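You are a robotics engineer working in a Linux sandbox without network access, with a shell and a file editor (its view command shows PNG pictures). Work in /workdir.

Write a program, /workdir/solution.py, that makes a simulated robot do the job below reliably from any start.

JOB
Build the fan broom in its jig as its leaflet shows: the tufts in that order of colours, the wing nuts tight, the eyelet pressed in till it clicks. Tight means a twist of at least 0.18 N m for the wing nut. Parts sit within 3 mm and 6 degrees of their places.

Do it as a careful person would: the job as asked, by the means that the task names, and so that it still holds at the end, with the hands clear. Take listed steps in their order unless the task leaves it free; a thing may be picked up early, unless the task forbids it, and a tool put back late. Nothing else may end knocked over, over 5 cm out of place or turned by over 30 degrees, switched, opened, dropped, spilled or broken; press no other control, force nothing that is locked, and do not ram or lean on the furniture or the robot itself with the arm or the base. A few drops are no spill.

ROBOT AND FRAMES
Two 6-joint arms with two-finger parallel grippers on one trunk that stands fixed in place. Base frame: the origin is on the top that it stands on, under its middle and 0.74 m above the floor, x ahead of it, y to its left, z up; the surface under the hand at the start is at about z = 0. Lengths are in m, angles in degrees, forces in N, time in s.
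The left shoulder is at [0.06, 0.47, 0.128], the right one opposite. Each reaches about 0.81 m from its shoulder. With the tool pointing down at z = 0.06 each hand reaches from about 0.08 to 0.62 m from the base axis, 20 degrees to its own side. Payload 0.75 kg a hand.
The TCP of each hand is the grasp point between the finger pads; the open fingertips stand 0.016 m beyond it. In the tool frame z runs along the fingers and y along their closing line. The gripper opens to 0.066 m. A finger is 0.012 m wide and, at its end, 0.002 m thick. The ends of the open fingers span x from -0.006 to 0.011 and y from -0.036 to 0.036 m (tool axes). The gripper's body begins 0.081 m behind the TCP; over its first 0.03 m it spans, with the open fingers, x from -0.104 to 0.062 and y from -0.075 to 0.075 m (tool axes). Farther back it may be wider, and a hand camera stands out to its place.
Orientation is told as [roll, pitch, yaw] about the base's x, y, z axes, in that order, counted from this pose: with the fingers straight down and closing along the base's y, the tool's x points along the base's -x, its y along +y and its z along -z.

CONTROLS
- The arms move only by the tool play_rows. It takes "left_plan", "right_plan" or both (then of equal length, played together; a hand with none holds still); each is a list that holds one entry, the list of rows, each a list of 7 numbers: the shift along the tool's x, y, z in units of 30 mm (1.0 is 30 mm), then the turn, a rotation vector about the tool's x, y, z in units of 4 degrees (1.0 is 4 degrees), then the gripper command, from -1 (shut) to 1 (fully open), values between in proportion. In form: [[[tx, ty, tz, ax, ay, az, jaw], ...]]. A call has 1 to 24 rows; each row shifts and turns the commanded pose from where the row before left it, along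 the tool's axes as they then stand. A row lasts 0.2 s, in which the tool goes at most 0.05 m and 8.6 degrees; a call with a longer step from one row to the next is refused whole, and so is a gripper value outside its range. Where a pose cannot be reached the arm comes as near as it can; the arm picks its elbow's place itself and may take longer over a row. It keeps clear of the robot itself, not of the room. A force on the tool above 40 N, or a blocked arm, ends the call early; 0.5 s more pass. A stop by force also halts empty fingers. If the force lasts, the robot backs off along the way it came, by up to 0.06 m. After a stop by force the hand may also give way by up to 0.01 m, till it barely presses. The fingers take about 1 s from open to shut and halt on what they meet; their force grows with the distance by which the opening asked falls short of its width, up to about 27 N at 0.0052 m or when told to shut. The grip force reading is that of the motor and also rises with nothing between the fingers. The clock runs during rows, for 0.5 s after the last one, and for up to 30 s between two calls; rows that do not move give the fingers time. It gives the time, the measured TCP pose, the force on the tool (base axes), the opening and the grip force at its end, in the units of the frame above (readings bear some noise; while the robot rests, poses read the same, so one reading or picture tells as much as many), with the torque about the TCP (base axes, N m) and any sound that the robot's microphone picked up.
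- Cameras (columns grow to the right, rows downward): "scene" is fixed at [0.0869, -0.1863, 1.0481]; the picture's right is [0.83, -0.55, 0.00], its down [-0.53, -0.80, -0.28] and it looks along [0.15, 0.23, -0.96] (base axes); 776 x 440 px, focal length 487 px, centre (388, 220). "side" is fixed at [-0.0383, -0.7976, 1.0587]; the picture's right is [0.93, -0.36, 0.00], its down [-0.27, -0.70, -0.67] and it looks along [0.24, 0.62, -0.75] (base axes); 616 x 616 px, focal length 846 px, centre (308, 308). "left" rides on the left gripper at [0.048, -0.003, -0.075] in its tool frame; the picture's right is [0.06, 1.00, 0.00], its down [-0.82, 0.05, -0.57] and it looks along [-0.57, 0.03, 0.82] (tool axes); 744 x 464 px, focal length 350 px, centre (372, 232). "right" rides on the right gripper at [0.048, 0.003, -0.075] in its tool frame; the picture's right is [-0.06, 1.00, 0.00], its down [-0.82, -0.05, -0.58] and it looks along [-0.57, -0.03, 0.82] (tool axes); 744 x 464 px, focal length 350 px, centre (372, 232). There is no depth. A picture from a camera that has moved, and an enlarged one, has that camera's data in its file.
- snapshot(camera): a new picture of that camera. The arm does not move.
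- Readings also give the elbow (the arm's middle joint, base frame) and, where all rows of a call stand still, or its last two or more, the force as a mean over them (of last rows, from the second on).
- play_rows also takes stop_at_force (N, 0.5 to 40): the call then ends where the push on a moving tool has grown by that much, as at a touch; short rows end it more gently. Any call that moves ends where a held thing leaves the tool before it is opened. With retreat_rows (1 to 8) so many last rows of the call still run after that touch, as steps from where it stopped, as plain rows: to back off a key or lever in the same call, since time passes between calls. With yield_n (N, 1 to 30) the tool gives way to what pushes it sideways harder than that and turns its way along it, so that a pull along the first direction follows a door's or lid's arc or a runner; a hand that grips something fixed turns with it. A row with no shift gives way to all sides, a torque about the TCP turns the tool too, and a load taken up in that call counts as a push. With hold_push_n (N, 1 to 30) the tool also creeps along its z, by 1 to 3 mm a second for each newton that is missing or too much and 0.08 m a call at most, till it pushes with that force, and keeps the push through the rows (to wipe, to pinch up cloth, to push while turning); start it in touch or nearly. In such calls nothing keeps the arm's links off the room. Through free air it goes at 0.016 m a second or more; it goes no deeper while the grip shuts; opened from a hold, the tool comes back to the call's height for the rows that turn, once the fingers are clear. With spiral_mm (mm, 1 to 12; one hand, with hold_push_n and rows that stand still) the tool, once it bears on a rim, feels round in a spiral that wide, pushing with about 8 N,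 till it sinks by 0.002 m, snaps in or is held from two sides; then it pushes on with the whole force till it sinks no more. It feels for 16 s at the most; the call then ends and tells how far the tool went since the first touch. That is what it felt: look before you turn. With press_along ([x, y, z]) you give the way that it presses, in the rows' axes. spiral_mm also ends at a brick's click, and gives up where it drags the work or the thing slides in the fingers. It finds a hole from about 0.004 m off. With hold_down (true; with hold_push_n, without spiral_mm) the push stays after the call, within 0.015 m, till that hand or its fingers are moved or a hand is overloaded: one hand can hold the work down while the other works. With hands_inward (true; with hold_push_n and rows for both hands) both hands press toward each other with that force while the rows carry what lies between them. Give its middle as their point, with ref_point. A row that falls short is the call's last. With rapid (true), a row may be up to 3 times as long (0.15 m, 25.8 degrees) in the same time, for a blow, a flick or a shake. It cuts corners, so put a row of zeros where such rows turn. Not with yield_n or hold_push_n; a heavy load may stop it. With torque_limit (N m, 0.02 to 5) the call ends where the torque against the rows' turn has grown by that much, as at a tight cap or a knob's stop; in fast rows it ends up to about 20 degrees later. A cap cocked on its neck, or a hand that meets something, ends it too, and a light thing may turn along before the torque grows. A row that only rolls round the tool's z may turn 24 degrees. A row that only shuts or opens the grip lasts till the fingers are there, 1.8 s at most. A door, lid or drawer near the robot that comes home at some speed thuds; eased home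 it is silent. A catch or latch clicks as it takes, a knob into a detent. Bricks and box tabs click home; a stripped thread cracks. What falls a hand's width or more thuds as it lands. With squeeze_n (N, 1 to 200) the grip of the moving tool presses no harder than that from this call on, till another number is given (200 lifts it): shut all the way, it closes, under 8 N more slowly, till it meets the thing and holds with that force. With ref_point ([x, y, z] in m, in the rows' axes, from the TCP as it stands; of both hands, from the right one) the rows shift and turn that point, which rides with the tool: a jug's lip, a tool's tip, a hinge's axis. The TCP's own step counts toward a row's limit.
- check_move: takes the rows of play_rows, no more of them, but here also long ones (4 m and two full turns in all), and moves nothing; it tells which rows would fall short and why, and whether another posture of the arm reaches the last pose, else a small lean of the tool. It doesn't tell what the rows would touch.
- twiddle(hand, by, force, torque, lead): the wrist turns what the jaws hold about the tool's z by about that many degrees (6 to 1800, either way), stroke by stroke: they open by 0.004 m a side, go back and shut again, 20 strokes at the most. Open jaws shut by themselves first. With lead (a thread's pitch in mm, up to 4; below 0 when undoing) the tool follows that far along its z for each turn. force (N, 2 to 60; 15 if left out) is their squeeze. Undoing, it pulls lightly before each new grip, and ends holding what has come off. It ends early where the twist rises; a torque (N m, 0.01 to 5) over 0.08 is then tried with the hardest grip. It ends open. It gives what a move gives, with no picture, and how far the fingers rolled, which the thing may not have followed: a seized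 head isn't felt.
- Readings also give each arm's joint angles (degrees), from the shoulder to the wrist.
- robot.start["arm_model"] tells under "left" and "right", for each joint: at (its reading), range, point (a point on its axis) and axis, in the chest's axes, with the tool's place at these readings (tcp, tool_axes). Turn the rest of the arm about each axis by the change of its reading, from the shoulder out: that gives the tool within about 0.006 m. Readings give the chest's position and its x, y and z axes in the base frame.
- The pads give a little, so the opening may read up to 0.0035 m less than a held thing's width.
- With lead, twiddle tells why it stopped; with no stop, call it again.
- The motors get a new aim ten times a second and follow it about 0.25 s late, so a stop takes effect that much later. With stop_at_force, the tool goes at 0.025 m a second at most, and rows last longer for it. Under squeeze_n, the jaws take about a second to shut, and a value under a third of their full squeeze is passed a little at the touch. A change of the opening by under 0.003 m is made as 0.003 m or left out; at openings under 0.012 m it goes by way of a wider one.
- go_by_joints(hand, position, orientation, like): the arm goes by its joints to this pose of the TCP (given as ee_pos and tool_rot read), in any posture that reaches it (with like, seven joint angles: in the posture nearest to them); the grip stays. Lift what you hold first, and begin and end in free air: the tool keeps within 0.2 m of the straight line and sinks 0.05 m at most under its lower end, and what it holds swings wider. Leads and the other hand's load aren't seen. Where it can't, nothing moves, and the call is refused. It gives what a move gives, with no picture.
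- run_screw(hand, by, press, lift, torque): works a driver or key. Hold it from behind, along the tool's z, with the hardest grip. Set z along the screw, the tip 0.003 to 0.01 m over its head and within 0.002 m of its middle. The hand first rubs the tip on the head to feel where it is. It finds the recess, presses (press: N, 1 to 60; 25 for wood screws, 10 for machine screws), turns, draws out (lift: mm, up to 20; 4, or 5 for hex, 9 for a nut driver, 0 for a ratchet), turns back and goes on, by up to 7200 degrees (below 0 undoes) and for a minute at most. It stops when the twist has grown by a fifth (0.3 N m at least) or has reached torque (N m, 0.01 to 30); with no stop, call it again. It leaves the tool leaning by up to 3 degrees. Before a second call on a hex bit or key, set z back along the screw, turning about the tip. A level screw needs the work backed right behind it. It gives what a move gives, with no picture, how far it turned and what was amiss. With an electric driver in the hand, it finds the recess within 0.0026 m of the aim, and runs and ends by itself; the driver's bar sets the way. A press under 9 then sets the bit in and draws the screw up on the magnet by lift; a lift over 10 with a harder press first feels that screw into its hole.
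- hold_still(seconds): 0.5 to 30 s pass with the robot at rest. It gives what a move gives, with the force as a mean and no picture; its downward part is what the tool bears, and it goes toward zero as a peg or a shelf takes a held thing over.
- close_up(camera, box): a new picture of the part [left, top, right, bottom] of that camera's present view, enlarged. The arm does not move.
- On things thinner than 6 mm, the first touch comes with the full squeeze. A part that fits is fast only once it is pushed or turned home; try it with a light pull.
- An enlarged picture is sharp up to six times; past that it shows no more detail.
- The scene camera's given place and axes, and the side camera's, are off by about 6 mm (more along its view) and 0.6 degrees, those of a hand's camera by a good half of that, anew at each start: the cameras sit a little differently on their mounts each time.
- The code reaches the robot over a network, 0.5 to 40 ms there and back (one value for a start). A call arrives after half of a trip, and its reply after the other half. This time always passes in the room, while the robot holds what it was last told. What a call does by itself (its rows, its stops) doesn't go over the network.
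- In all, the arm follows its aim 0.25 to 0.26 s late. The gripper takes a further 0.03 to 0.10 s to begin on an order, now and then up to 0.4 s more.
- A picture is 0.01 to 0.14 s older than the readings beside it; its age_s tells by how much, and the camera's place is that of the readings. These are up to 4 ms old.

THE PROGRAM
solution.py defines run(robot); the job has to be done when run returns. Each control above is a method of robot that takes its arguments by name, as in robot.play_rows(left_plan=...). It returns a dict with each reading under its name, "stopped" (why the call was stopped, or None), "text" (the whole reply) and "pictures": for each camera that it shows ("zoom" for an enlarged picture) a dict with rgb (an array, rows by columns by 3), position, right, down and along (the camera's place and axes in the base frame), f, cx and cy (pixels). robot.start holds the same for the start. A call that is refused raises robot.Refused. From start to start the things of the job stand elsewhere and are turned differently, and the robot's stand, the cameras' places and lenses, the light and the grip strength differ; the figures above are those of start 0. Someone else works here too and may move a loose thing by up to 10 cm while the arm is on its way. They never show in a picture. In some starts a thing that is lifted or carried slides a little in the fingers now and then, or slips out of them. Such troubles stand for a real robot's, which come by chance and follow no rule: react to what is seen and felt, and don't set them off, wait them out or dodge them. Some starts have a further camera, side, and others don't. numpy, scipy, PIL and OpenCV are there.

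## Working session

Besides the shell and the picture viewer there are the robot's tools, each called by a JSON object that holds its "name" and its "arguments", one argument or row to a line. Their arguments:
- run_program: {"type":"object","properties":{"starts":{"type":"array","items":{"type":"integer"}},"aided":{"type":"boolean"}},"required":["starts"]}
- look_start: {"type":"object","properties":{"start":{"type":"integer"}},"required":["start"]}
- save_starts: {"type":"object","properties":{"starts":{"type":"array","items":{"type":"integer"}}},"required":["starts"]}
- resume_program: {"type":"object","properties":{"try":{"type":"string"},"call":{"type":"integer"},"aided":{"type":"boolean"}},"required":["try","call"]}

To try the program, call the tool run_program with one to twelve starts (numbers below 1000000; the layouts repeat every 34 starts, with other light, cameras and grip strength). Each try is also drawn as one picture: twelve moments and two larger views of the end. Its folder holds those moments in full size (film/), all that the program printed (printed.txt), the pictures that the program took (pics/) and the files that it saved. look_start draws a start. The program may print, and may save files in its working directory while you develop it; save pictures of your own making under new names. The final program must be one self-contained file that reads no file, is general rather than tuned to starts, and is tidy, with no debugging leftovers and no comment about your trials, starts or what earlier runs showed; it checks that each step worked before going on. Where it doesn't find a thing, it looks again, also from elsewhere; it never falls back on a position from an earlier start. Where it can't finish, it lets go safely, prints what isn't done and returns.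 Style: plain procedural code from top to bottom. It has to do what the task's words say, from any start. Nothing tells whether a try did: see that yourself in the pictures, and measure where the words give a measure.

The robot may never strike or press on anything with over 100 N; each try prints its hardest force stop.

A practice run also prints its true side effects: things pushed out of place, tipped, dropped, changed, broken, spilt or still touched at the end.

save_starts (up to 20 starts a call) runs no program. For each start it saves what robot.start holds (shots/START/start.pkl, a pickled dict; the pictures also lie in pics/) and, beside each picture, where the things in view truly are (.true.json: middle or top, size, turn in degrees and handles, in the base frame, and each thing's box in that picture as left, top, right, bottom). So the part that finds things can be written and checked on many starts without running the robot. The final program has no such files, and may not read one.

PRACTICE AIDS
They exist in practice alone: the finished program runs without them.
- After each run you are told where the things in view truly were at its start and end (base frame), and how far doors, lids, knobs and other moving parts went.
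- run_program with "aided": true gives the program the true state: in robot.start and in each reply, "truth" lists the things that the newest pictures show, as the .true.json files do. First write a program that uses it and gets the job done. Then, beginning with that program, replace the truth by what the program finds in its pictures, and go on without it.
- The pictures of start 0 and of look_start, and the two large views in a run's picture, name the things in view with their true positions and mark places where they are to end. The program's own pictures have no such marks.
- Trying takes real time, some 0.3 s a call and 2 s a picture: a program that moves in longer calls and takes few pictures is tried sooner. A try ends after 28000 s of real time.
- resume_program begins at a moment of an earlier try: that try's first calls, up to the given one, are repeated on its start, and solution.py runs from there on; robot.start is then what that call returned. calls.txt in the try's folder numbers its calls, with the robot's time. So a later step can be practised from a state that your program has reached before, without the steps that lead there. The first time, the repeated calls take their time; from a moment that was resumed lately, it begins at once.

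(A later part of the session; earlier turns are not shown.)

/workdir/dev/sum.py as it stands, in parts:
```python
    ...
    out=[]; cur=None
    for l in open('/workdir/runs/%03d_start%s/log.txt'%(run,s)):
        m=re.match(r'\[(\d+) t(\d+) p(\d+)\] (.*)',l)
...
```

```bash
cd /workdir; cat src/e_calib.py src/f_search.py
```

```text
# ---------------------------------------------------------------- cameras and calibration

JIG_MIDDLE = shift(0, 83, 33)
SHEET = shift(z=5) @ turn('y', 30)
SHEET_CORNERS = np.array([(0, -210, 0), (0, 210, 0), (0, 210, 297), (0, -210, 297)], float)


def hide(pic, pose, corners, margin=0):
    """Leave out the part of the picture that this convex body covers."""
    pixels, depth = project(pic, corners, pose)
    if depth.min() > 3:
        hull = cv2.convexHull(np.clip(pixels, -3e4, 3e4).astype(np.int32))
        cv2.fillConvexPoly(pic['free'], hull, 0)
        cv2.polylines(pic['free'], [hull], True, 0, 2 * margin + 1)


def hide_fingers(pic, pose, width):
    for side in (1, -1):
        for corners in (np.vstack([FINGER_TIP, FINGER_NECK, FINGER_ROOT[4:] * (.7, .7, 1)]), FINGER_ROOT,
                        block(-25, 22, 5, 75, -80, -55)):
            hide(pic, pose, (corners + (0, width / 2, 0)) * (1, side, 1), 4)


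def prepare(camera, raw):
    """A picture with the best known pose of its camera."""
    pic = dict(lens_of(camera, raw), rgb=np.asarray(raw['rgb'], np.float32) * CAMERA[camera]['gains'], pose=eye(camera))
    if camera in HANDS:
        pic['tool'] = tool(camera)
        hide_fingers(pic, pic['tool'], ARM[camera]['width'])
    return pic


def eye(camera):
    """The camera's present pose."""
    return tool(camera) @ ARM[camera]['mount'] if camera in HANDS else CAMERA[camera]['pose']


def take(camera, box=None):
    reply = call('snapshot', camera=camera) if box is None else call('close_up', camera=camera, box=box)
    return prepare(camera, next(iter(reply['pictures'].values())))


def take_close(camera, points, margin):
    """An enlarged picture of these points and the margin around them."""
    lens = dict(CAMERA[camera], pose=eye(camera))
    pixels, depth = project(lens, points)
    size = np.array(lens['free'].shape[::-1], float)
    share = np.clip(((np.ptp(pixels, axis=0) + 2 * margin * lens['f'] / max(depth.min(), 20)) / size).max(), .25, 1)
    corner = np.clip((pixels.min(0) + pixels.max(0) - size * share) / 2, 0, size * (1 - share))
    return take(camera, np.r_[corner, corner + size * share].round().astype(int).tolist() if share < .9 else None)


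def line_edges(model, pic, pose):
    """Like outline, for a model that is only a list of lines, with the same step of colour across each."""
    pixels = project(pic, model['points'], pose)[0]
    along = project(pic, model['points'] + .1 * model['tangents'], pose)[0] - pixels
    keep = np.flatnonzero(in_view(pic, pixels))
    normals = along[:, ::-1] * (1, -1) / (norm(along, axis=1)[:, None] + 1e-9)
    return keep, normals[keep], np.tile(model['step'], (len(keep), 1))


def line_model(lines, count, step):
    shares = np.linspace(.1, .9, count)[:, None]
    return dict(points=np.vstack([a + (b - a) * shares for a, b in lines]), step=step, rough=0.,
                tangents=np.vstack([np.tile((b - a) / norm(b - a), (count, 1)) for a, b in lines]))


def find_mount(hand):
    """Where the camera sits, from the outline of the open fingers."""
    lines = []
    for side in (1, -1):
        tip, neck = ((corners + (0, ARM[hand]['width'] / 2, 0)) * (1, side, 1) for corners in (FINGER_TIP, FINGER_NECK))
        lines += [line[::side] for line in ((neck[2], tip[2]), (tip[1], tip[0]), (tip[0], neck[0]))]
    pic = take(hand)
    pic['free'][:] = 1
    pose, share = fit_model(line_model(lines, 16, (0, 0, -.6)), pic, pic['tool'], (4, 4, 5, .4, .4, .4),
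                            (40, 25, 12, 6, 3), edges=line_edges)[:2]
    if share > .75:
        ARM[hand]['mount'] = inv(pose) @ pic['pose']
    return share > .75


def calibrate():
    """Fit the joints' offsets and the jig's place to all views of the jig."""
    def misfit(x):
        ROOM['jig'], ARM['left']['offsets'], ARM['right']['offsets'] = flat(*x[:3]), x[3:9], x[9:]
        rows = [(x - ROOM['first fit']) / (15, 15, 2, *[2, .7, .7, 2, 2, 2] * 2)]
        for hand, q, seen, spread in ROOM['views']:
            camera = forward(hand, q + ARM[hand]['offsets']) @ ARM[hand]['mount']
            rows.append(untwist(inv(ROOM['jig'] @ JIG_MIDDLE) @ camera @ seen @ JIG_MIDDLE) / spread)
        return np.concatenate(rows)

    ROOM['fit'] = least_squares(misfit, ROOM['fit'], loss='soft_l1', f_scale=2., max_nfev=12).x
    misfit(ROOM['fit'])
    lay_out_room()


def bearing(hand, point):
    return np.degrees(np.arctan2(point[1] - shoulder(hand)[1], point[0] - shoulder(hand)[0]))


def is_free(hand, pose, room=15):
    q = joints_for(hand, pose)
    return q is not None and clearance(hand, q, ROOM['tall'] + ROOM['low'], bulk(hand)) > room


def view_pose(hand, point, range_, yaws, pitches):
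    """The first free pose of the tool from which its camera has the point ahead of the fingers, at that range."""
    ray = np.array([0, -.23, 1])
    ahead, outward = apply(ARM[hand]['mount'], ray / norm(ray) * range_), flat(*point[:2], bearing(hand, point), point[2])
    poses = (outward @ turn('y', -leaning) @ pointing(yaw, pitch) @ shift(*-ahead)
             for leaning in (0, 10, 20, 30) for pitch in pitches for yaw in yaws)
    return next((pose for pose in poses if is_free(hand, pose)), None)


def look_from(hand, point, range_, turned, pitches=(0, 15, 30)):
    """Bring the hand's camera to see a point, with the hand turned by about so much; tells whether it can."""
    pose = view_pose(hand, point, range_, turned * np.array([1, .8, 1.3, .5, 1.6]), pitches)
    if pose is not None:
        take_turn(hand)
        ARM[hand]['jaw'] = FULL_OPEN
        travel(hand, pose)
    return pose is not None


def find_jig(pic):
    """The jig's pose in a picture of the whole table, or None."""
    guess, score = spot_jig(pic, (0, 800, -500, 500), range(-180, 180, 6))
    pic['free'] &= cv2.erode((pic['rgb'].max(2) > 60).astype(np.uint8), np.ones((3, 3)))
    reaches = (25, 18, 12, 7, 4, 3) if pic['camera'] in HANDS else (8, 5, 3, 2)
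    doubt = (15, 15, 15, 4, 4, 5) if pic['camera'] in HANDS else (15, 15, 10, 1, 1, 5)
    pose, share, count = fit_model(ROOM['model'], pic, guess, doubt, reaches)[:3]
    return pose if score > .15 and share > .5 and count > 100 else None


def find_leaflet(pics):
    """Where the leaflet stands beside the jig: its white sheet is brighter than all around it."""
    rim = line_model(list(zip(SHEET_CORNERS, np.roll(SHEET_CORNERS, -1, 0))), 20, (0, 0, .25))
    inward = np.cross((1, 0, 0), rim['tangents']) * 5
    poses = np.array([flat(x, y, yaw) for x in range(150, 240, 4) for y in range(-80, 280, 6) for yaw in range(-8, 9, 2)])
    score = np.zeros(len(poses))
    for pic in pics:
        light, sides = np.log(cv2.blur(pic['rgb'].min(2), (3, 3)) + 12), []
        for points in (rim['points'] + inward, rim['points'] - inward):
            moved = np.einsum('nij,kj->nki', poses, np.c_[apply(SHEET, points), np.ones(len(points))])[..., :3]
            pixels, depth = project(pic, moved, ROOM['jig'])
            sides.append(np.where(in_view(pic, pixels) & (depth > 20), sample(light, np.clip(pixels, -9, 9999)), np.nan))
        score += np.nansum(np.clip(sides[0] - sides[1], -.1, .25) * (sides[0] > np.median(light) - .3), 1)
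    return poses[score.argmax()] if score.max() > 4 else None


def look_at_jig(hand, range_, turned, pitches):
    if not look_from(hand, apply(ROOM['jig'], [0, 70, 30]), range_, turned, pitches):
        return
    pic = take(hand)
    if any(view[0] == hand for view in ROOM['views']):
        seen, share, _, spread = fit_model(ROOM['model'], pic, ROOM['jig'], (15, 15, 15, 4, 4, 4), (25, 14, 7, 4, 3))[:4]
    else:
        seen, share, spread = find_jig(dict(pic, free=pic['free'].copy())), 1., np.zeros(6)
    if seen is not None and share > .6:
        ROOM['views'].append((hand, ARM[hand]['q'], inv(pic['pose']) @ seen, np.hypot(3 * spread, [.5] * 3 + [.12] * 3)))
        calibrate()


def set_up(robot):
    """Find the jig and the leaflet, and learn how far the arms and their cameras are off."""
    ROOM.update(robot=robot, views=[], heard='', mistakes=[], misses=[], play=np.zeros(6), model=make_model(jig_solids(), 3), jig=flat(360, -90, 0), leaflet=shift(150, 95))
    lay_out_room()
    for hand in HANDS:
        pose = read_pose(robot.start, hand)
        mount = inv(pose) @ given_pose(robot.start['pictures'][hand])
        ARM[hand].update({'q': inverse(hand, pose), 'sent': pose, 'offsets': np.zeros(6), 'mount': mount,
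                          'joints': robot.start[hand + '_joint angles'], 'jaw': FULL_OPEN, 'width': FULL_OPEN,
                          'load': np.zeros((0, 4)), 'part': None})
    for camera, raw in robot.start['pictures'].items():
        CAMERA[camera] = dict(lens_of(camera, raw), gains=white_balance(raw), pose=given_pose(raw))
    for hand in HANDS:
        resync(hand)
        park(hand)
        for angle in (0, 40, -40, 80):
            if angle:
                slide(hand, tool(hand) @ turn('z', angle))
            if find_mount(hand):
                break
        else:
            raise Trouble(f'the {hand} fingers were not recognised')
    ROOM['fixed'] = [camera for camera in robot.start['pictures'] if camera not in HANDS]
    pics = {camera: take(camera) for camera in ROOM['fixed']}
    seen = {camera: find_jig(pic) for camera, pic in pics.items()}
    seen = {camera: pose for camera, pose in seen.items() if pose is not None}
    for pose in list(seen.values())[:1]:
        ROOM['jig'] = flat(*pose[:2, 3], heading(pose))
    ROOM['fit'] = ROOM['first fit'] = np.r_[ROOM['jig'][:2, 3], heading(ROOM['jig']), np.zeros(12)]
    pics = [dict(pics[camera], pose=ROOM['jig'] @ inv(pose) @ pics[camera]['pose']) for camera, pose in seen.items()]
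    leaflet = find_leaflet(pics)
    ROOM['leaflet'] = ROOM['leaflet'] if leaflet is None else leaflet
    lay_out_room()
    for hand in HANDS:
        for view in ((300, 0, (5, -5, -15)), (200, 80, (0, 15, 30)), (200, -80, (0, 15, 30)), (190, 0, (15, 0, -10))):
            look_at_jig(hand, *view)
        if sum(view[0] == hand for view in ROOM['views']) < 2:
            raise Trouble(f'the {hand} camera did not find the jig')
        park(hand)
    for camera, pose in seen.items():
        CAMERA[camera]['pose'] = ROOM['jig'] @ inv(pose) @ CAMERA[camera]['pose']


# ---------------------------------------------------------------- recognising the parts

SHAPES = {'clamp': clamp_solids, 'washer': washer_solids, 'nut': nut_solids, 'eyelet': eyelet_solids}
MIDDLE = {'tuft': (0, 31, 0), 'clamp': (0, 101, 4.5), 'washer': (0, 0, 1.3), 'nut': (0, 0, 10), 'eyelet': (0, 0, 14)}
METAL = ('washer', 'nut', 'eyelet')
# The ways a part can rest on a level face, each with the span of headings over which it looks different.
RESTS = {'tuft': [(shift(0, -31, 7), 360)], 'clamp': [(shift(0, -101), 360)], 'washer': [(np.eye(4), 1)],
         'nut': [(np.eye(4), 180), *((shift(0, 10, 7) @ turn('x', 90) @ turn('z', rolled), 360) for rolled in (0, -16, 16)),
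                 (shift(z=5.9) @ turn('x', 115) @ shift(z=-10), 360)],
         'eyelet': [(np.eye(4), 1), (shift(0, 14, 11.5) @ turn('x', 90), 360), (shift(z=21) @ turn('x', 180), 1)]}


def make_part(kind, colour=None, seat=None):
    solids = tuft_solids(colour) if kind == 'tuft' else SHAPES[kind]()
    model = make_model(solids, *{'tuft': (2, DULL, .5), 'clamp': (3, DULL)}.get(kind, [1]))
    pieces = {'tuft': [corners for corners, _ in solids], 'clamp': arc(73, 129, 54, 0, 9, 4)}.get(kind, [model['corners']])
    return dict(kind=kind, colour=colour, solids=solids, model=model, pieces=pieces, seat=seat,
                pose=None, last=None, done=False, fast=False)


def middle_of(part, pose=None):
    return apply(part['pose'] if pose is None else pose, MIDDLE[part['kind']])


def alike(part, pose):
    """The poses in which the part looks the same as in this one."""
    step = {'washer': 15, 'eyelet': 15, 'nut': 180}.get(part['kind'], 360)
    return [pose @ turn('z', angle) for angle in range(0, 360, step)]


def hulls(parts):
    return [faces(apply(part['pose'], piece)) for part in parts if part['pose'] is not None for piece in part['pieces']]


def seated(kind):
    return [part for part in PARTS if part['done'] and part['kind'] == kind]


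def floors(point, radius):
    """The heights of the level faces within this radius of a point, the highest first."""
    levels = [(CLAMP_TOP, hulls([clamp])) for clamp in seated('clamp')]
    levels += [(z, [solid for solid in ROOM['fittings'] if solid_top(solid) > z - 1]) for z in (HANDLE_TOP, 12)]
    return [z for z, solids in levels if distance(solids, np.array([(*point[:2], z - 1)]))[0] < radius] + [0]


def solid_top(solid):
    return -solid[solid[:, 2].argmax(), 3]


def on_level(pic, pixels, height):
    """Where the rays through these pixels meet the level plane at this height."""
    rays = np.c_[(pixels - pic['centre']) / pic['f'], np.ones(len(pixels))] @ pic['pose'][:3, :3].T
    return pic['pose'][:3, 3] + rays * (height - pic['pose'][2, 3]) / rays[:, 2:]


def edge_field(rgb, seen, softness):
    """Each cell's edge as a complex number: up to 1 long, at twice the angle of the edge's normal."""
    down, across = np.gradient(np.log(cv2.GaussianBlur(rgb, (0, 0), .6) + 12), axis=(0, 1))
    field = ((across + 1j * down) ** 2).sum(2)
    return field / (np.abs(field) + softness ** 2) * cv2.erode(seen.astype(np.uint8), np.ones((3, 3)))


def standouts(pic, area, height):
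    """Small grey things with edges in many directions, the plainest first."""
    rgb, seen, places = top_view(pic, area, height, 2)
    field = edge_field(rgb, seen, .08) * likeness(cv2.GaussianBlur(rgb, (0, 0), 1), STEEL, .12)
    size, real, imaginary = (cv2.GaussianBlur(np.float32(a), (0, 0), 4) for a in (np.abs(field), field.real, field.imag))
    score = size - np.hypot(real, imaginary)
    peaks = (score == cv2.dilate(score, np.ones((13, 13)))) & (score > .08)
    return places[peaks][np.argsort(-score[peaks])]


def match_outline(pic, model, poses, middle, radius, extent, cell):
    """For each pose, the best match of the model's outline with the picture, shifted by up to the radius, as (score, pose)."""
    steps, half, whole = round(radius / cell), round(extent / cell), dict(pic, free=np.ones_like(pic['free']))
    area = np.repeat(middle[:2], 2) + np.tile((-steps - half, steps + half + .5), 2) * cell
    field, size = edge_field(*top_view(pic, area, middle[2], cell)[:2], .04), 2 * steps + 1
    for pose in poses:
        shown, normals, _ = outline(model, whole, pose)
        if len(shown) > 10:
            pixels = project(pic, model['points'][shown], pose)[0]
            at, ahead = ((on_level(pic, p, middle[2]) - middle) @ (1, 1j, 0) / cell for p in (pixels, pixels + normals[:, ::-1] * (1, -1)))
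            columns, rows = (np.clip(a.round(), -half, half).astype(int) + half for a in (at.real, at.imag))
            weights = -np.exp(-2j * np.angle(ahead - at)) / len(shown)
            score = sum((field[v:v + size, u:u + size] * w).real for u, v, w in zip(columns, rows, weights))
            v, u = np.unravel_index(score.argmax(), score.shape)
            yield score[v, u], shift((u - steps) * cell, (v - steps) * cell) @ pose


def spot_metal(pic, part, point, radius):
    """The best match of a metal part near this point in each of its rests, as (score, pose)."""
    for floor, (rest, span) in itertools.product(floors(point, radius + 12), RESTS[part['kind']]):
        middle = on_level(pic, project(pic, point[None])[0], floor + 8)[0]
        poses = (flat(*middle[:2], yaw, floor) @ rest for yaw in range(0, span, 10))
        matches = match_outline(pic, part['model'], poses, middle, radius, 28, .5 if pic['camera'] in HANDS else 1)
        yield max((match for match in matches if floors(middle_of(part, match[1]), 7)[0] == floor),
                  key=lambda match: match[0], default=(0., None))


def spot_coloured(pic, part, area, floor=0):
    """Matches of a tuft's binding or of the clamp by their colour, as (score, pose), the best first."""
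    colour, rest, cell = part['solids'][0][1], RESTS[part['kind']][0][0], 2.5
    coloured = [corners for corners, material in part['solids'] if material == colour]
    radius = norm(apply(rest, np.vstack(coloured))[:, :2], axis=1).max() + 14
    rgb, seen, places = top_view(pic, np.add(area, np.array([-1, 1, -1, 1]) * radius), floor + 8, cell)

    def stencil(yaw):
        inner = paint(coloured, turn('z', yaw) @ rest, radius, cell)
        around = cv2.dilate(inner, np.ones((9, 9))) - cv2.dilate(inner, np.ones((3, 3)))
        inner = cv2.erode(inner, np.ones((2, 2)))
        return [inner / inner.sum() - around / around.sum()]

    score, yaws = best_matches([np.where(seen, likeness(rgb, colour, .17), .35)], stencil, range(0, 360, 5))
    score *= ((places[..., :2] >= area[::2]) & (places[..., :2] <= area[1::2])).all(2)
    while score.max() > .35:
        peak = np.unravel_index(score.argmax(), score.shape)
        poses = [flat(*places[peak][:2], yaws[peak] + flip, floor) @ rest for flip in (0, 180)]
        yield score[peak], max(poses, key=lambda pose: straw_at(pic, pose)) if part['kind'] == 'tuft' else poses[0]
        score[norm(places - places[peak], axis=2) < radius] = 0


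def straw_at(pic, pose):
    """How much the picture looks like straw, in colour and grain, where a tuft in this pose has its straw."""
    x, y = np.meshgrid(np.arange(-12, 12.1, .75), np.arange(64, 110, 1.5))
    pixels = project(pic, np.stack([x, y, np.full(x.shape, 3.)], -1), pose)[0]
    seen = cv2.erode(in_view(pic, pixels).astype(np.uint8), np.ones((3, 3))) > 0
    if (seen & (np.abs(x) < 4)).sum() < 30:
        return .6
    rgb = sample(pic['rgb'], np.clip(pixels, -9, 9999))
    along, across = np.minimum(np.abs(np.gradient(np.log(rgb.mean(2) + 12))), .15)
    return 20 * (across - along)[seen].mean() + likeness(rgb, STRAW, .08)[seen & (np.abs(x) < 4)].mean()


def fit_part(pic, part, guess, doubt, tilt=1., height=2.5):
    """A part's pose fitted to the picture, and the share of its outline that fits."""
    middle = middle_of(part, guess)
    reaches = np.array((2, 1.2, .6, .3, 0)) * doubt * pic['f'] / project(pic, middle)[1]
    doubts = doubt, doubt, height, tilt, tilt, 2 * doubt
    pose, share, count = fit_model(part['model'], pic, guess, doubts, reaches, shift(*middle))[:3]
    return pose, share * (count > 20)


def fit_coloured(pic, part, guess, **doubts):
    """The pose of a tuft or the clamp that lies about where it is guessed, or None."""
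    area = np.repeat(middle_of(part, guess)[:2], 2) + (-20, 20, -20, 20)
    spots = spot_coloured(pic, part, area, (guess @ inv(RESTS[part['kind']][0][0]))[2, 3])
    fits = (fit_part(pic, part, pose, 4, **doubts) for pose in [pose for _, pose in itertools.islice(spots, 1)] + [guess])
    return next((pose for pose, share in fits if share > .5), None)


def levelled(part, pose):
    """The pose with the height and lean of the rest that it is near, if it is near one."""
    floor = floors(middle_of(part, pose), 7)[0]
    for (rest, _), same in itertools.product(RESTS[part['kind']], alike(part, pose)):
        place = same @ inv(rest)
        if place[2, 2] > .991 and abs(place[2, 3] - floor) < 8:
            return flat(*(middle_of(part, pose)[:2]), heading(place), floor) @ rest
    return pose


def is_dark(pic, part, pose):
    """Whether the part is much darker than what lies around it, as the eyelet is."""
    corners, middle = apply(pose, part['model']['corners']), middle_of(part, pose)
    inner, outer = (sample(pic['rgb'], project(pic, points[None])[0]).mean(2)
                    for points in (middle + (corners - middle) * .8, np.c_[circle(32, middle[:2], 32), np.zeros(32)]))
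    return np.median(inner) < .5 * np.median(outer)


def recognise(pic, point, radius, parts):
    """Which of these metal parts is near this point, as (score, kind, pose); a score under 1 means none."""
    best = (0., None, None)
    for kind, part in {part['kind']: part for part in parts}.items():
        matches = list(spot_metal(pic, part, point, radius))
        top = max(score for score, _ in matches)
        for score, pose in matches:
            if score > max(.3, top - .15) and is_dark(pic, part, pose) == (kind == 'eyelet'):
                pose, share = fit_part(pic, part, pose, 2)
                best = max(best, (top + share - .15 * (kind == 'washer'), kind, pose), key=lambda match: match[0])
    return best


# ---------------------------------------------------------------- searching the table

def table_cells():
    """Points of the table top where a part can lie."""
    x, y = np.meshgrid(np.arange(-90, ROOM['jig'][0, 3] + 380, 20.), ROOM['jig'][1, 3] + np.arange(-535, 710, 20.))
    cells = np.c_[x.ravel(), y.ravel(), np.full(x.size, 9.)]
    reached = np.min([norm(cells[:, :2] - shoulder(hand)[:2], axis=1) for hand in HANDS], 0) < 740
    return cells[reached & (distance(ROOM['tall'], cells) > 0)]


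def in_sight(lens, points, solids):
    """Which points the camera sees well, from above and past these solids."""
    pixels, depth = project(lens, points)
    rays = lens['pose'][:3, 3] - points
    good = in_view(lens, pixels) & (depth > 20) & (norm(rays[:, :2], axis=1) < 1.2 * rays[:, 2])
    for share in (0, .05, .12, .25, .5):
        good[good] = distance(solids, points[good] + rays[good] * share) > 0
    return good


def scan(camera, cells):
    """Take a picture and enter the missing parts that it shows among these cells."""
    pic = take(camera)
    screens = ROOM['tall'] + [faces(arm_hull(hand)) for hand in HANDS if hand != camera]
    shown = in_sight(pic, cells, screens)
    if not shown.any():
        return
    area = np.c_[cells[shown, :2].min(0) - 15, cells[shown, :2].max(0) + 15].ravel()

    def is_new(point, kind):
        known = hulls(part for part in PARTS if not part['done'] or kind == part['kind'])
        return (norm(cells[:, :2] - point[:2], axis=1).min() < 25 and in_sight(pic, point[None], screens)[0]
                and sum(norm(point[:2] - place[:2]) < 12 for what, place in ROOM['mistakes'] if what == kind) <= (camera in HANDS)
                and (not known or distance(known, point[None])[0] > 2))

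    def enter(score, kind, pose):
        for part in missing(kind)[:1]:
            if score > 1.05 and is_new(middle_of(part, pose), kind):
                part['pose'] = levelled(part, pose)

    for part in sorted(missing('clamp', 'tuft'), key=lambda part: part['kind']):
        part['pose'] = next((pose for score, pose in spot_coloured(pic, part, area)
                             if score > .5 and is_new(middle_of(part, pose), part['kind'])), None)
    closes, doubtful = [], []
    for point in [point for point in standouts(pic, area, 9) if is_new(point, None)][:40]:
        if missing(*METAL) and is_new(point, None):
            around = point + prism(circle(32, corners=4), 0, 0)
            if not any(in_view(close, project(close, around)[0]).all() for close in closes):
                closes.append(take_close(camera, around, 8))
            close = max(closes, key=lambda close: in_view(close, project(close, around)[0]).sum())
            doubtful.append(recognise(close, point, 14, missing(*METAL)))
            if doubtful[-1][0] > 1.4:
                enter(*doubtful.pop())
    for match in sorted(doubtful, key=lambda match: -match[0]):
        enter(*match)


def missing(*kinds):
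    return [part for part in PARTS if part['pose'] is None and part['kind'] in kinds]


def sweep(cells, height):
    """Bring a hand's camera over these cells, view by view; gives that hand each time."""
    views = []
    for hand in HANDS:
        lens = dict(CAMERA[hand], pose=ARM[hand]['mount'], free=CAMERA[hand]['free'].copy())
        hide_fingers(lens, np.eye(4), FULL_OPEN)
        lens['free'] = cv2.erode(lens['free'], np.ones((61, 61)), borderValue=0)
        for angle, radius, turned, pitch in itertools.product(range(-60, 125, 15), (220, 320, 420, 500), (0, 90, -90), (0, 22)):
            pose = flat(*shoulder(hand)[:2], angle * SIGN[hand], height) @ shift(radius) @ pointing(turned, pitch)
            if is_free(hand, pose, 25):
                views.append((hand, pose, in_sight(dict(lens, pose=pose @ ARM[hand]['mount']), cells, ROOM['tall'])))
    left, chosen = np.ones(len(cells), bool), []
    while views:
        hand, pose, seen = max(views, key=lambda view: (view[2] & left).sum())
        if (seen & left).sum() < 4:
            break
        left &= ~seen
        chosen.append((hand, pose))
    for hand in sorted(HANDS, key=lambda hand: (hand == 'left') != bool(missing('tuft'))):
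        for pose in [pose for who, pose in chosen if who == hand]:
            ARM[hand]['jaw'] = FULL_OPEN
            take_turn(hand)
            travel(hand, pose)
            yield hand


def cameras(near):
    """Ever new views of the table as (camera, cells): around a point first, then from the fixed cameras, then all over."""
    cells = table_cells()
    if near is not None:
        around = cells[norm(cells[:, :2] - near[:2], axis=1) < 135]
        yield from ((hand, around) for hand in sweep(around, 170))
    cells = cells[distance(ROOM['low'][1:], cells) > 0]
    for hand in HANDS:
        park(hand)
    yield from ((camera, cells) for camera in ROOM['fixed'])
    yield from ((hand, cells) for hand in sweep(cells, 260))


def search(parts, near=None):
    """Look till these parts are found."""
    for camera, cells in cameras(near):
        scan(camera, cells)
        if all(part['pose'] is not None for part in parts):
            return True
    ROOM['mistakes'] = []
    return False
```

```bash
cd /workdir; cat src/g_plan.py dev/hook.py
```

```text
# ---------------------------------------------------------------- choosing holds and resting places

DETOUR = 4.


def make_hold(pose, point, width, spare, cost, seats):
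    """A way to hold a part: the tool's pose on it, and the point that the fingers press on."""
    return dict(pose=pose, pinch=apply(inv(pose), point), width=width, opening=min(FULL_OPEN, width + 2 * spare),
                cost=cost, seats=seats, touches=False)


def grip(point, depth, width, spare, yaw, pitch, roll=0, cost=0., seats=True):
    """A hold with the fingertips so deep beyond the point."""
    pose = shift(*point) @ pointing(yaw, pitch, roll) @ shift(-TIP[0], 0, depth - TIP[2])
    return make_hold(pose, point, width, spare, cost + (roll / 12) ** 2, seats)


def low_grip(pose, point, across, floor, width, spare, pitch, roll=0, cost=0., seats=True):
    """A hold across a flat part that lies in this pose, with the lower corner of the fingertips on or near the floor."""
    pinch, slope, side = apply(pose, point), np.radians(abs(pitch)), 1 if pitch >= 0 else -1
    lowest = pinch[2] - abs((pose @ across)[2, 0]) * width / 2 - 5.5
    height = min(3.5, pinch[2] - floor + .4)
    beside = (min(10, height / np.tan(slope + .01)) - height / np.tan(1.29 - slope)) / 2
    level = max(floor + .4 + (width / 2 + spare + 2) * abs(np.sin(np.radians(roll))), lowest)
    corner = flat(*pinch[:2], heading(pose @ across) + 90, level) @ shift(side * beside) @ turn('x', roll)
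    on_part = inv(pose) @ corner @ pointing(0, pitch) @ shift(5 * side - TIP[0], 0, -TIP[2])
    return dict(make_hold(on_part, point, width, spare, cost + (roll / 8) ** 2, seats), touches=lowest < floor + .4)


HOLDS = {
    'tuft': [grip((0, along, 0), depth, 13.8, spare, yaw, pitch, roll, cost + 1.5 * (yaw > 0), along > 40)
             for along, depth, spare, cost in ((48, 3.5, 5.5, 0), (54, 2.5, 2.5, 4), (12, 2.5, 2.5, 6), (70, 2.5, 2.5, 12))
             for yaw in (90, -90) for pitch in range(-30, 31, 10) for roll in (-16, -8, 0, 8, 16)],
    'clamp': [grip((*polar(101, angle), 4.5), 2.5, 56, 5, yaw - angle, pitch, cost=abs(angle) / 4)
              for angle in (0, -20, 20) for yaw in (0, 180) for pitch in range(-18, 19, 6)],
    'washer': [grip((0, 0, 1.3), 3, 22, 6, 90, pitch, cost=.3 * (pitch < 0)) for pitch in range(-24, 41, 8)]
    + [low_grip(np.eye(4), (0, 0, 1.3), np.eye(4), 0, 22, spare, pitch, cost=12 - spare)
       for spare in (6, 2.5) for pitch in range(-16, 33, 8)],
    'nut': [grip((0, 0, 5), 2.5, 14, 7, 0, pitch) for pitch in range(-25, 26, 5)],
    'eyelet': [grip((0, 0, 17), 3, 23, spare, 90, pitch, cost=6 - spare, seats=abs(pitch) < 45)
               for spare in (6, 2.5) for pitch in [*range(-40, 41, 8), *range(50, 311, 10)]]}
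TIPPING = {'nut': 20, 'eyelet': 10}


def holds_of(part, pose):
    """The holds on a part in this pose. A nut can also be taken by both wing tips or, as it lies, by one wing from its top."""
    if part['kind'] != 'nut':
        return HOLDS[part['kind']]
    floor, ways = floors(middle_of(part, pose), 7)[0], list(itertools.product((0, 180), range(-50, 51, 5)))
    tips = [low_grip(pose, (0, 0, 16), turn('y', flip), floor, 36, spare, pitch, 0, 7 - spare, False)
            for flip, pitch in ways for spare in (7, 3)]
    wings = [low_grip(pose, (13.35 * side, 0, 16.9), turn('y', 18.5 * side + flip), floor, 10.5, 3, pitch, roll, 3, False)
             for flip, pitch in ways for side in (1, -1) for roll in (0, -12, 12) if lean(pose) > 45]
    return HOLDS['nut'] + tips + [hold for hold in wings if hold['pose'][2, 2] < -.15]


def obstacles(without):
    """The jig and all the parts but one."""
    return ROOM['fittings'] + hulls(part for part in PARTS if part is not without)


def seated_hulls(parts):
    """The room that these parts will take up in the jig."""
    return hulls(dict(part, pose=ROOM['jig'] @ part['seat']) for part in parts)


def effort(hand, pose, opening, solids):
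    """How awkward it is to work at this pose of the tool, and to come and go; infinite where it cannot be done."""
    joints = []
    for stop in (pose, shift(z=28) @ pose, pose @ shift(z=-45)):
        joints.append(joints_for(hand, stop))
        if joints[-1] is None:
            return np.inf
    points = np.vstack([BODY, finger_points(opening)])
    heights = apply(pose, points[:, :3])[:, 2] - points[:, 3]
    far = min(heights[:len(BODY)].min(), clearance(hand, joints[0], ROOM['tall'], points))
    if heights.min() < .1 or far < 6:
        return np.inf
    room = distance(solids, apply(pose, points[:, :3])) - 1.2 * points[:, 3]
    near = room.min()
    if near < -2 or room[points[:, 2] > TIP[2] - 1].min() < .3:
        return np.inf
    if (np.minimum(joints - JOINT_LOW, JOINT_HIGH - joints)[:, [0, 3, 4, 5]] < 3).any() or max(q[2] for q in joints) > 158:
        return np.inf
    stretch = max(0, 60 - min(q[2] for q in joints)) / 14
    tightness = 3 / (max(near, 0) + .5) + 10 * max(-near, 0) + 20 / far
    misses = sum(who == hand and norm(untwist(inv(pose) @ missed)) < 12 for who, missed in ROOM['misses'])
    return (lean(pose) / 20) ** 2 + stretch ** 2 + tightness + (max(abs(q[5]) for q in joints) / 160) ** 8 + 6 * misses


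def easiest(grasps, poses, solids, bound=np.inf):
    """The cheapest of some (cost, hand, hold) at one of some (cost, pose) of the part, as (cost, hand, hold, pose)."""
    best = (bound, None, None, None)
    for cost, hand, hold, *_ in grasps:
        for extra, pose in poses:
            down = -pose[2, :3] @ hold['pose'][:3, 2]
            if down > .5 and cost + extra + 16 * (1 - down) < best[0]:
                total = cost + extra + effort(hand, pose @ hold['pose'], hold['opening'], solids)
                if total < best[0] and is_allowed(hand, joints_for(hand, pose @ hold['pose'])):
                    best = total, hand, hold, pose
    return best


def usable(holds, poses, solids):
    """Each hand and hold that can be used at one of these poses of the part, as (cost, hand, hold, pose), easiest first."""
    found = [easiest([(hold['cost'], hand, hold)], [(0, pose) for pose in poses], solids) for hand in HANDS for hold in holds]
    return sorted((grasp for grasp in found if grasp[1]), key=lambda grasp: grasp[0])


def is_in_the_way(part):
    """Whether the parts that go in before this one would hem it in."""
    before = seated_hulls(itertools.takewhile(lambda other: other is not part, PARTS))
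    if part['pose'] is None or not before or distance(before, middle_of(part)[None])[0] > 150:
        return False
    now, later = ([grasp[0] for grasp in usable(holds_of(part, part['pose']), alike(part, part['pose']), solids)] + [99]
                  for solids in (obstacles(part), obstacles(part) + before))
    return later[0] > now[0] + 1.5


def resting_places(part, hands, near, solids):
    """Poses in which the part can be put down on the table, free of all else and handy for these hands."""
    cells, solids = table_cells(), solids + ROOM['tall']
    room = distance(solids, cells)
    reach = np.array([norm(cells[:, :2] - shoulder(hand)[:2], axis=1) for hand in hands])
    cost = (np.maximum(reach - 470, 0) + np.maximum(280 - reach, 0)).sum(0) / 30 + norm(cells - near, axis=1) / 200
    cost = np.where((room > 30) & (cells[:, 0] > 40), cost + 250 / np.maximum(room, 1), np.inf)
    spots = 0
    while cost.min() < np.inf and spots < 12:
        spot, poses = cells[cost.argmin()], []
        for rest, span in RESTS[part['kind']][:2]:
            footprint = (np.argwhere(paint([corners for corners, _ in part['solids']], rest, 180, 6))[:, ::-1] - 30) * 6.
            places = [flat(*spot[:2], yaw) for yaw in range(0, span, 20)]
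            poses += [place @ rest for place in places
                      if distance(solids, apply(place, np.c_[footprint, np.full(len(footprint), 5)])).min() > 10]
        cost[norm(cells - spot, axis=1) < (45 if poses else 5)] = np.inf
        spots += bool(poses)
        yield from poses


def releases(part, rest):
    """The (cost, pose) in which the part can be let go so that it comes to this rest."""
    most = TIPPING.get(part['kind'], 0) * (lean(rest) < 1)
    return [((tip / 8) ** 2, shift(z=7 * np.sin(np.radians(abs(tip)))) @ pose @ turn('x', tip))
            for tip in sorted(range(-most, most + 1, 5), key=abs) for pose in alike(part, rest)]


def onward_cost(part, rest, gives, solids, bound):
    """What it costs to go on from a rest: to the seat, or else by a hold from the part's top, which can set it upright."""
    poses = [(0, pose) for pose in alike(part, rest)]
    cost = easiest(gives[:40], poses, solids, bound)[0]
    holds = [hold for hold in holds_of(part, rest) if hold['pose'][2, 2] < -.55] if cost > 40 else []
    return easiest([(40 + hold['cost'], hand, hold) for hand in HANDS for hold in holds], poses, solids, cost)[0]


def plan(part, seats, aside=False):
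    """The next move of a part, straight to a seat or to a rest from which that is easier; None if there is none.

    Gives the hand, the hold, the part's pose as that hold counts it, the pose to bring it to, and whether that is a seat.
    """
    solids, holds = obstacles(part), holds_of(part, part['pose'])
    takes = usable(holds, alike(part, part['pose']), solids)
    gives = usable([hold for hold in holds if hold['seats']], seats, solids)
    if not gives:
        raise Trouble(f'the seat of the {part["kind"]} is blocked or out of reach')
    if not takes:
        return None
    best = min(((take[0] + give[0] - take[2]['cost'], *take[1:], give[3], True) for take in takes for give in gives
                if take[1] == give[1] and take[2] is give[2] and not aside), key=lambda move: move[0], default=(np.inf,))
    least = DETOUR + takes[0][0] + gives[0][0]
    later = solids + seated_hulls(PARTS)
    for rest in resting_places(part, {takes[0][1], gives[0][1]}, middle_of(part), later) if best[0] > least + 2 else ():
        bound = best[0] - DETOUR - takes[0][0]
        onward = onward_cost(part, rest, gives, later, bound)
        if onward >= bound:
            continue
        cost, hand, hold, release = easiest(takes, releases(part, rest), solids, best[0] - DETOUR - onward)
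        if hand:
            start = next(take[3] for take in takes if take[1] == hand and take[2] is hold)
            best = DETOUR + onward + cost, hand, hold, start, release, False
    ROOM['plan cost'] = best[0]
    return best[1:] or None



# ================= DEV HOOKS =================
import pickle as _pk, time as _time, sys as _sys, os as _os, re as _re
LOG=[]; CALLS=[]; _T0=_time.time()
np.set_printoptions(precision=2,suppress=True,linewidth=200)
_call=call
def call(control,**a):
    moment(); t=_time.time(); reply=_call(control,**a)
    ROOM['after']={h:(ARM[h]['sent'],ARM[h]['jaw']) for h in HANDS}
    ROOM['t']=reply.get('t',ROOM.get('t',0)); ROOM['reply']=reply
    if 'truth' in reply: ROOM['truth']=reply['truth']; watch(reply['truth'])
    CALLS.append((control,_time.time()-t,{h:(ARM[h]['q'].copy(),inverse(h,ARM[h]['sent'])) for h in HANDS},[k[:-5] for k in a if k.endswith('_plan')],reply.get('stopped'),{h:reply.get(h+'_contact_force',[0]*3)+reply.get(h+'_ft_torque',[0]*3) for h in HANDS},_stack()))
    if reply.get('stopped'): say('STOP',reply['stopped'][:110],_stack()[:3])
    for k in reply:
        if 'out of reach' in k: say('SHORT',k[:5],str(reply[k])[:90],_stack()[:5])
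    for l in reply.get('text','').splitlines():
        if l.startswith('heard'): say(l)
    return reply
_W={}
def watch(T):
    if not seated('clamp'): return
    ch=[]
    for t in T:
        c=np.array(t['centre'])*1000; k=None
        if 'tuft' in t['name']:
            d=apply(inv(ROOM['jig']),c); k=round(np.degrees(np.arctan2(d[0],d[1]))/12)
        elif 'stock' in t['name'] or 'clamp' in t['name']: k=t['name'][:5]
        if k is None: continue
        if k not in _W: _W[k]=[c,c]
        if norm(c-_W[k][1])>(1.2 if isinstance(k,int) else .9):
            _W[k][1]=c; d=c-_W[k][0]; ch.append((k,d[:2].round().astype(int).tolist(),*(['r%.1f'%(d[:2]@polar(1,12*k))] if isinstance(k,int) else [t['yaw']]),*(['tilt%d'%t['tilt']] if t['tilt'] else [])))
    if ch: say('WATCH',ch,_stack()[1:4])
_LOGF=open('log.txt','w')
def say(*a): print('[%d t%.0f p%d]'%(len(CALLS),ROOM.get('t',0),len(LOG)),*a,flush=True,file=_LOGF)
def _stack():
    f=_sys._getframe(2); tag=[]
    while f and len(tag)<7:
        if f.f_code.co_name not in('traced','_run') and f.f_code.co_name[0]!='<': tag.append(f.f_code.co_name)
        f=f.f_back
    return tag
_prepare=prepare
def prepare(camera,raw):
    pic=_prepare(camera,raw); r=dict(raw); r['rgb']=cv2.imencode('.png',np.asarray(raw['rgb']))[1]
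    LOG.append(dict(camera=camera,raw=r,pose=pic['pose'],gains=CAMERA[camera]['gains'],stack=_stack(),call=len(CALLS),truth=ROOM.get('truth'),
        arm={k:v for k,v in ARM[camera].items() if k!='part'} if camera in HANDS else None,jig=ROOM.get('jig'),fits=[]))
    pic['log']=LOG[-1]
    return pic
_fit=fit_model
def fit_model(model,pic,guess,doubt,reaches,frame=None,edges=outline,play=()):
    pics=[pic]; out=_fit(model,pic,guess,doubt,reaches,frame,edges,play); fr=guess if frame is None else frame
    name=next(((p['kind'],p['colour']) for p in PARTS if p['model']['planes'] is model.get('planes')),('jig',None)); who=_stack()
    for pic in pics:
        if 'log' in pic: pic['log']['fits'].append(dict(name=name,who=who[:2],guess=guess,pose=out[0],share=out[1],points=model['points']))
    if 'set_up' not in who and 'look_at_nut' not in who[:2] and 'look_at_seat' not in who[:2] and 'track' not in who and 'recognise' not in who: say('  fit',who[who[0]=='fit_part'],name[0],'%.2f'%out[1],out[2],untwist(inv(fr)@out[0]@inv(guess)@fr).round(1),*([out[4].round(1)] if len(play) else []))
    return out
def trace(name,show):
    f=globals().get(name)
    if f is None: return
    def traced(*a,**k):
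        t=_time.process_time()
        try: out=f(*a,**k)
        except Trouble as e: say(name,'TROUBLE',e); raise
        s=show(out,*a,**k)
        if s is not None: say(name,*s,*(['cpu %.1f'%(_time.process_time()-t)] if _time.process_time()-t>2 else []))
        return out
    globals()[name]=traced
def where(p): return None if p['pose'] is None else (middle_of(p).round().astype(int).tolist(),round(heading(p['pose'])),round(lean(p['pose'])))
trace('recognise',lambda o,pic,point,r,parts:(o[1],'%.2f'%o[0],point.round()) if o[0]>.6 else None)
trace('scan',lambda o,cam,cells:(cam,'missing',[p['kind'] for p in PARTS if p['pose'] is None]))
trace('search',lambda o,parts,near=None:(o,[(p['kind'],where(p)) for p in parts]))
def _tt(part):
    w={'clamp':'bar'}.get(part['kind'],name(part).replace(' tuft',''))
    T=[t for t in ROOM.get('truth') or [] if w in t['name']]; m=(ROOM['jig']@part['seat'])[:2,3]
    T=sorted(T,key=lambda t:norm(np.array(t['centre'][:2])*1000-m))[:1]
    return [(np.round(np.array(t['centre'])*1000).astype(int).tolist(),t['yaw'],t['tilt'],t.get('foot_top_z')) for t in T]
trace('plan',lambda o,part,seats,aside=False:('TROUBLE no plan',where(part)) if o is None else ('=====',name(part),where(part),o[0],'seat' if o[4] else 'rest %s'%o[3][:2,3].round(),'w%d/%d'%(o[1]['width'],o[1]['opening']),'lean %d,%d'%(lean(o[2]@o[1]['pose']),lean(o[3]@o[1]['pose'])),'cost %.0f'%ROOM.get('plan cost',0)))
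trace('pick',lambda o,hand,part,hold:(o,'width %.1f'%ARM[hand]['width']))
trace('find_again',lambda o,hand,part:(where(part),))
def _rt(hand,v): return apply(turn('z',-bearing(hand,tool(hand)[:3,3])),v).round(1)
trace('sink',lambda o,hand,goal,drop:(' ',round(drop,1),_rt(hand,held_off(hand,goal)[:3])))
trace('lower',lambda o,hand,goal:(_rt(hand,held_off(hand,goal)[:3]),untwist(inv(goal)@tool(hand)@ARM[hand]['held'])[3:].round(1)))
trace('look_at_seat',lambda o,hand,seat,guess:(['%.2f'%f['share'] for f in LOG[-1]['fits']],(o@seat-guess@seat)[:3,3].round(1),ROOM['play'].round(1)))
_BO=[]
trace('binding_off',lambda o,pic,part,seat:_BO.append(round(float(o),1)))
def _bo(o): s=list(_BO); _BO.clear(); return (s,'MOVED' if len(seated('tuft'))<7 else '')
trace('check_tufts',_bo)
trace('try_seat',lambda o,hand,seat,aim:(bool(o),aim))
trace('find_mark',lambda o,hand,jig:(o[:2,3].round(1),))
trace('check_seat',lambda o,hand,part,seat,jig:(o,untwist(inv(ROOM['jig']@seat)@part['pose']).round(1),_tt(part)))
trace('look_at_nut',lambda o,hand,part,stud:('foot %.1f'%o[1],'yaw %.0f'%heading(o[0]),_tt(part)))
trace('roll',lambda o,hand,angle,step=24.,**k:('%.0f'%angle,k,'at %.1f'%wrist_angle(hand),'w %.1f'%ARM[hand]['width'],ROOM['reply'][hand+'_contact_force']) if k else None)
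def _held(hand):
    part=ARM[hand]['part']; p=tool(hand)@ARM[hand]['held']; w={'clamp':'bar'}.get(part['kind'],name(part).replace(' tuft',''))
    c=apply(p,{'tuft':(0,83.5,0),'clamp':(0,86,4.5),'eyelet':(0,0,10.5)}.get(part['kind'],MIDDLE[part['kind']]))
    T=sorted([t for t in ROOM.get('truth') or [] if w in t['name']],key=lambda t:norm(np.array(t['centre'])*1000-c))[:1]
    tl=np.degrees(np.arcsin(abs(p[2,1]))) if part['kind']=='tuft' else lean(p)
    return [('err',(c-np.array(t['centre'])*1000).round().astype(int).tolist(),'tilt %.0f/%d'%(tl,t['tilt'])) for t in T]
_lih=look_in_hand
def look_in_hand(hand):
    old=ARM[hand]['held']; ok=_lih(hand); pin=shift(*ARM[hand]['hold']['pinch']); d=untwist(inv(pin)@ARM[hand]['held']@inv(old)@pin)
    say('held',[s for s in _stack() if s not in('check_hold','look_in_hand')][:1],d[[0,2,4]].round(1),'SLID' if max(abs(d[0]),abs(d[2]),abs(d[4])/3)>2.2 else '','%.2f/%d'%(max(f['share'] for f in LOG[-1]['fits']),len(LOG[-1]['fits'])),'' if ok else 'UNSEEN',_held(hand)); return ok
for _n in('tighten','press_home','feels_tight','put_aside','put_down','insert','bring','look_in_hand','travel','check_hold'): trace(_n,(lambda o,*a,**k:(o,)) if _n in('tighten','press_home','feels_tight','put_aside') else lambda o,*a,**k:None)
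MOMENTS={}
def moment():
    arms={h:dict(ARM[h]) for h in HANDS}
    for h,(s,j) in ROOM.get('after',{}).items(): arms[h].update(sent=s,jaw=j)
    idx={h:[i for i,p in enumerate(PARTS) if p is arms[h].get('part')] for h in HANDS}
    MOMENTS['%.2f'%ROOM.get('t',0)]=(arms,{k:v for k,v in ROOM.items() if k not in('robot','reply','truth')},[dict(p) for p in PARTS],len(CALLS),idx,{c:dict(v) for c,v in CAMERA.items()})
def dump():
    moment(); _pk.dump(MOMENTS,open('moments.pkl','wb'))
    _pk.dump(LOG,open('log.pkl','wb')); _pk.dump(CALLS,open('calls.pkl','wb'))
    _pk.dump((ARM,{k:v for k,v in ROOM.items() if k not in('robot','reply')},CAMERA,PARTS),open('state.pkl','wb'))
    say('real %.0f s, in calls %.0f s'%(_time.time()-_T0,sum(c[1] for c in CALLS)))
START=int((_re.findall(r'start(\d+)',_os.getcwd()) or [-1])[-1])
def tell_truth(word):
    J=[t for t in ROOM.get('truth') or [] if word in t['name']]
    h=ROOM.get('near'); J=[t for t in J if h is None or norm(np.array(t['centre'][:2])*1000-h)<40]
    say('TRUTH',[(t['name'][:6],t['centre'],t['yaw'],t['tilt'],t['foot_top_z']) for t in J])
def restore(robot,run=None):
    if not robot.start.get('t',0)>0: return False
    import glob
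    for f in sorted(glob.glob('/workdir/runs/%s_start%d/moments.pkl'%('%03d'%run if run else '*',START)))[::-1]:
        M=_pk.load(open(f,'rb')); k=min(M,key=lambda k:abs(float(k)-robot.start['t']))
        if abs(float(k)-robot.start['t'])<.45: break
    else: raise Exception('no moment %s'%robot.start['t'])
    a,r,p,n,idx,cams=M[k]
    ARM.update(a); ROOM.update(r,robot=robot,reply=robot.start); PARTS[:]=p; CALLS[:]=[('x',0,None,[],None)]*n; CAMERA.update(cams)
    for q in PARTS: q.update({k:v for k,v in make_part(q['kind'],q['colour']).items() if k in('solids','model','pieces')})
    for h in HANDS: ARM[h]['part']=PARTS[idx[h][0]] if idx[h] else None
    for q,n in zip(PARTS,list_parts()): q['seat']=n['seat']
    ROOM.setdefault('misses',[]); ROOM['play']=np.r_[ROOM.get('play',[]),np.zeros(6)][:6]; rebuild_jig(); lay_out_room()
    say('restored from',f); return True

class Cap(BaseException): pass
_fit_in=fit_in; _TRIES={}
def fit_in(part):
    k=id(part); _TRIES[k]=_TRIES.get(k,0)+1
    if _TRIES[k]>CAP_TRIES+2*(part['kind']=='nut') or _time.time()-_T0>CAP_REAL: say('CAP TROUBLE capped'); raise Cap()
    return _fit_in(part)
CAP_TRIES,CAP_REAL=5,3000
```

```bash
cd /workdir; ls runs | sed 's/_.*//' | sort | uniq -c | tail -22 | tr '\n' ' '; echo; grep -l "" runs/0[34]*/log.txt | while read f; do grep -H -E "slipped out|STOP.*(left|leaves|slip|lost)" $f | head -3; done | sed 's#runs/##; s#/log.txt##' | cut -c1-260 | head -50
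```

```text
      1 025       1 026       1 027       4 028       2 029       6 030       1 031       1 032       1 033       3 034       1 035       3 036       1 037       1 038       8 039      12 040       1 041       1 042       2 043       8 044       1 045       1 046 
030_start0:[1036 t968 p336] STOP stopped in row 17 (left hand): the torque grew by the amount asked; the commanded pose is now the measured one ['roll', 'tighten', 'fit_in']
030_start0:[1042 t978 p336] STOP stopped in row 22 (left hand): the torque grew by the amount asked; the commanded pose is now the measured one ['roll', 'feels_tight', 'tighten']
030_start0:[1048 t985 p336] STOP stopped in row 14 (left hand): the torque grew by the amount asked; the commanded pose is now the measured one ['roll', 'feels_tight', 'tighten']
030_start3:[1174 t1066 p322] STOP stopped in row 1 (right hand): the held thing left the tool; the commanded pose is now the measured one ['roll', 'feels_tight', 'tighten']
030_start3:[1181 t1075 p322] STOP stopped in row 1 (right hand): the held thing left the tool; the commanded pose is now the measured one ['roll', 'feels_tight', 'tighten']
030_start3:[1188 t1082 p322] STOP stopped in row 1 (right hand): the held thing left the tool; the commanded pose is now the measured one ['roll', 'tighten', 'fit_in']
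030_start8:[144 t181 p54] STOP stopped in row 4 (left hand): the arm was blocked (upper arm on something outside); the commanded pose is now  ['play', 'glide', 'travel']
030_start8:[147 t184 p54] STOP stopped in row 3 (left hand): the arm was blocked (upper arm on something outside); the commanded pose is now  ['play', 'glide', 'travel']
039_start29:[761 t851 p222] STOP stopped in row 19 (left hand): the torque grew by the amount asked; the commanded pose is now the measured one ['roll', 'tighten', 'fit_in']
039_start29:[765 t861 p222] STOP stopped in row 19 (left hand): the torque grew by the amount asked; the commanded pose is now the measured one ['roll', 'feels_tight', 'tighten']
039_start29:[767 t863 p222] STOP stopped in row 1 (left hand): the held thing left the tool; the commanded pose is now the measured one ['roll', 'feels_tight', 'tighten']
039_start5:[390 t389 p121] STOP stopped in row 5 (right hand): the held thing left the tool; the commanded pose is now the measured one ['play', 'glide', 'travel']
039_start5:[411 t409 p125] STOP stopped in row 5 (right hand): the held thing left the tool; the commanded pose is now the measured one ['play', 'glide', 'travel']
040_start1:[203 t418 p56] STOP stopped in row 23 (left hand): the held thing left the tool; the commanded pose is now the measured one ['play', 'glide', 'travel']
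040_start1:[222 t437 p61] STOP stopped in row 3 (left hand): the held thing left the tool; the commanded pose is now the measured one ['play', 'glide', 'slide']
040_start1:[223 t438 p61] look_in_hand TROUBLE the washer slipped out of the fingers
040_start32:[100 t304 p39] STOP stopped in row 3 (right hand): the held thing left the tool; the commanded pose is now the measured one ['play', 'glide', 'slide']
040_start32:[101 t305 p39] look_in_hand TROUBLE the nut slipped out of the fingers
040_start32:[101 t305 p39] check_hold TROUBLE the nut slipped out of the fingers
040_start6:[271 t477 p131] STOP stopped in row 15 (right hand): the held thing left the tool; the commanded pose is now the measured one ['play', 'glide', 'travel']
040_start8:[62 t147 p25] look_in_hand TROUBLE the nut slipped out of the fingers
040_start8:[62 t147 p25] check_hold TROUBLE the nut slipped out of the fingers
040_start8:[62 t147 p25] pick TROUBLE the nut slipped out of the fingers
044_start1:[612 t241 p65] STOP stopped in row 5 (left hand): the held thing left the tool; the commanded pose is now the measured one ['play_rows', 'play', 'glide']
044_start1:[1322 t738 p177] STOP stopped in row 17 (left hand): the torque grew by the amount asked; the commanded pose is now the measured one ['play_rows', 'roll', 'tighten']
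044_start1:[1326 t748 p177] STOP stopped in row 24 (left hand): the torque grew by the amount asked; the commanded pose is now the measured one ['play_rows', 'roll', 'feels_tight']
044_start11:[752 t848 p173] STOP stopped in row 1 (right hand): the held thing left the tool; the commanded pose is now the measured one ['play_rows', 'roll', 'feels_tight']
044_start11:[896 t1022 p191] STOP stopped in row 1 (right hand): the held thing left the tool; the commanded pose is now the measured one ['play_rows', 'roll', 'feels_tight']
044_start11:[900 t1029 p191] STOP stopped in row 1 (right hand): the held thing left the tool; the commanded pose is now the measured one ['play_rows', 'roll', 'feels_tight']
044_start14:[1062 t889 p174] STOP stopped (right hand): the held thing left the tool; the commanded pose is now the measured one ['resync', 'play_rows', 'roll']
044_start14:[1138 t990 p197] STOP stopped in row 12 (right hand): the held thing left the tool; the commanded pose is now the measured one ['play_rows', 'play', 'glide']
044_start2:[1145 t1230 p213] STOP stopped in row 1 (right hand): the held thing left the tool; the commanded pose is now the measured one ['play_rows', 'roll', 'tighten']
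044_start2:[1172 t1263 p213] STOP stopped in row 1 (right hand): the held thing left the tool; the commanded pose is now the measured one ['play_rows', 'roll', 'tighten']
044_start2:[1356 t1511 p238] STOP stopped in row 1 (right hand): the held thing left the tool; the commanded pose is now the measured one ['play_rows', 'roll', 'feels_tight']
044_start21:[986 t790 p182] STOP stopped (right hand): the held thing left the tool; the commanded pose is now the measured one ['resync', 'play_rows', 'roll']
044_start32:[799 t721 p166] STOP stopped (right hand): the held thing left the tool; the commanded pose is now the measured one ['resync', 'play_rows', 'roll']
044_start32:[1126 t1021 p234] look_in_hand TROUBLE the nut slipped out of the fingers
044_start32:[1126 t1021 p234] try_seat TROUBLE the nut slipped out of the fingers
044_start5:[540 t254 p65] STOP stopped in row 21 (left hand): the held thing left the tool; the commanded pose is now the measured one ['play_rows', 'play', 'glide']
044_start8:[945 t815 p185] STOP stopped in row 1 (right hand): the held thing left the tool; the commanded pose is now the measured one ['play_rows', 'roll', 'feels_tight']
044_start8:[1293 t1176 p212] STOP stopped in row 1 (right hand): the held thing left the tool; the commanded pose is now the measured one ['play_rows', 'roll', 'feels_tight']
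046_start21:[1021 t848 p9] STOP stopped (right hand): the held thing left the tool; the commanded pose is now the measured one ['resync', 'play_rows', 'roll']
046_start21:[1034 t861 p9] STOP stopped (right hand): the held thing left the tool; the commanded pose is now the measured one ['resync', 'play_rows', 'roll']
```

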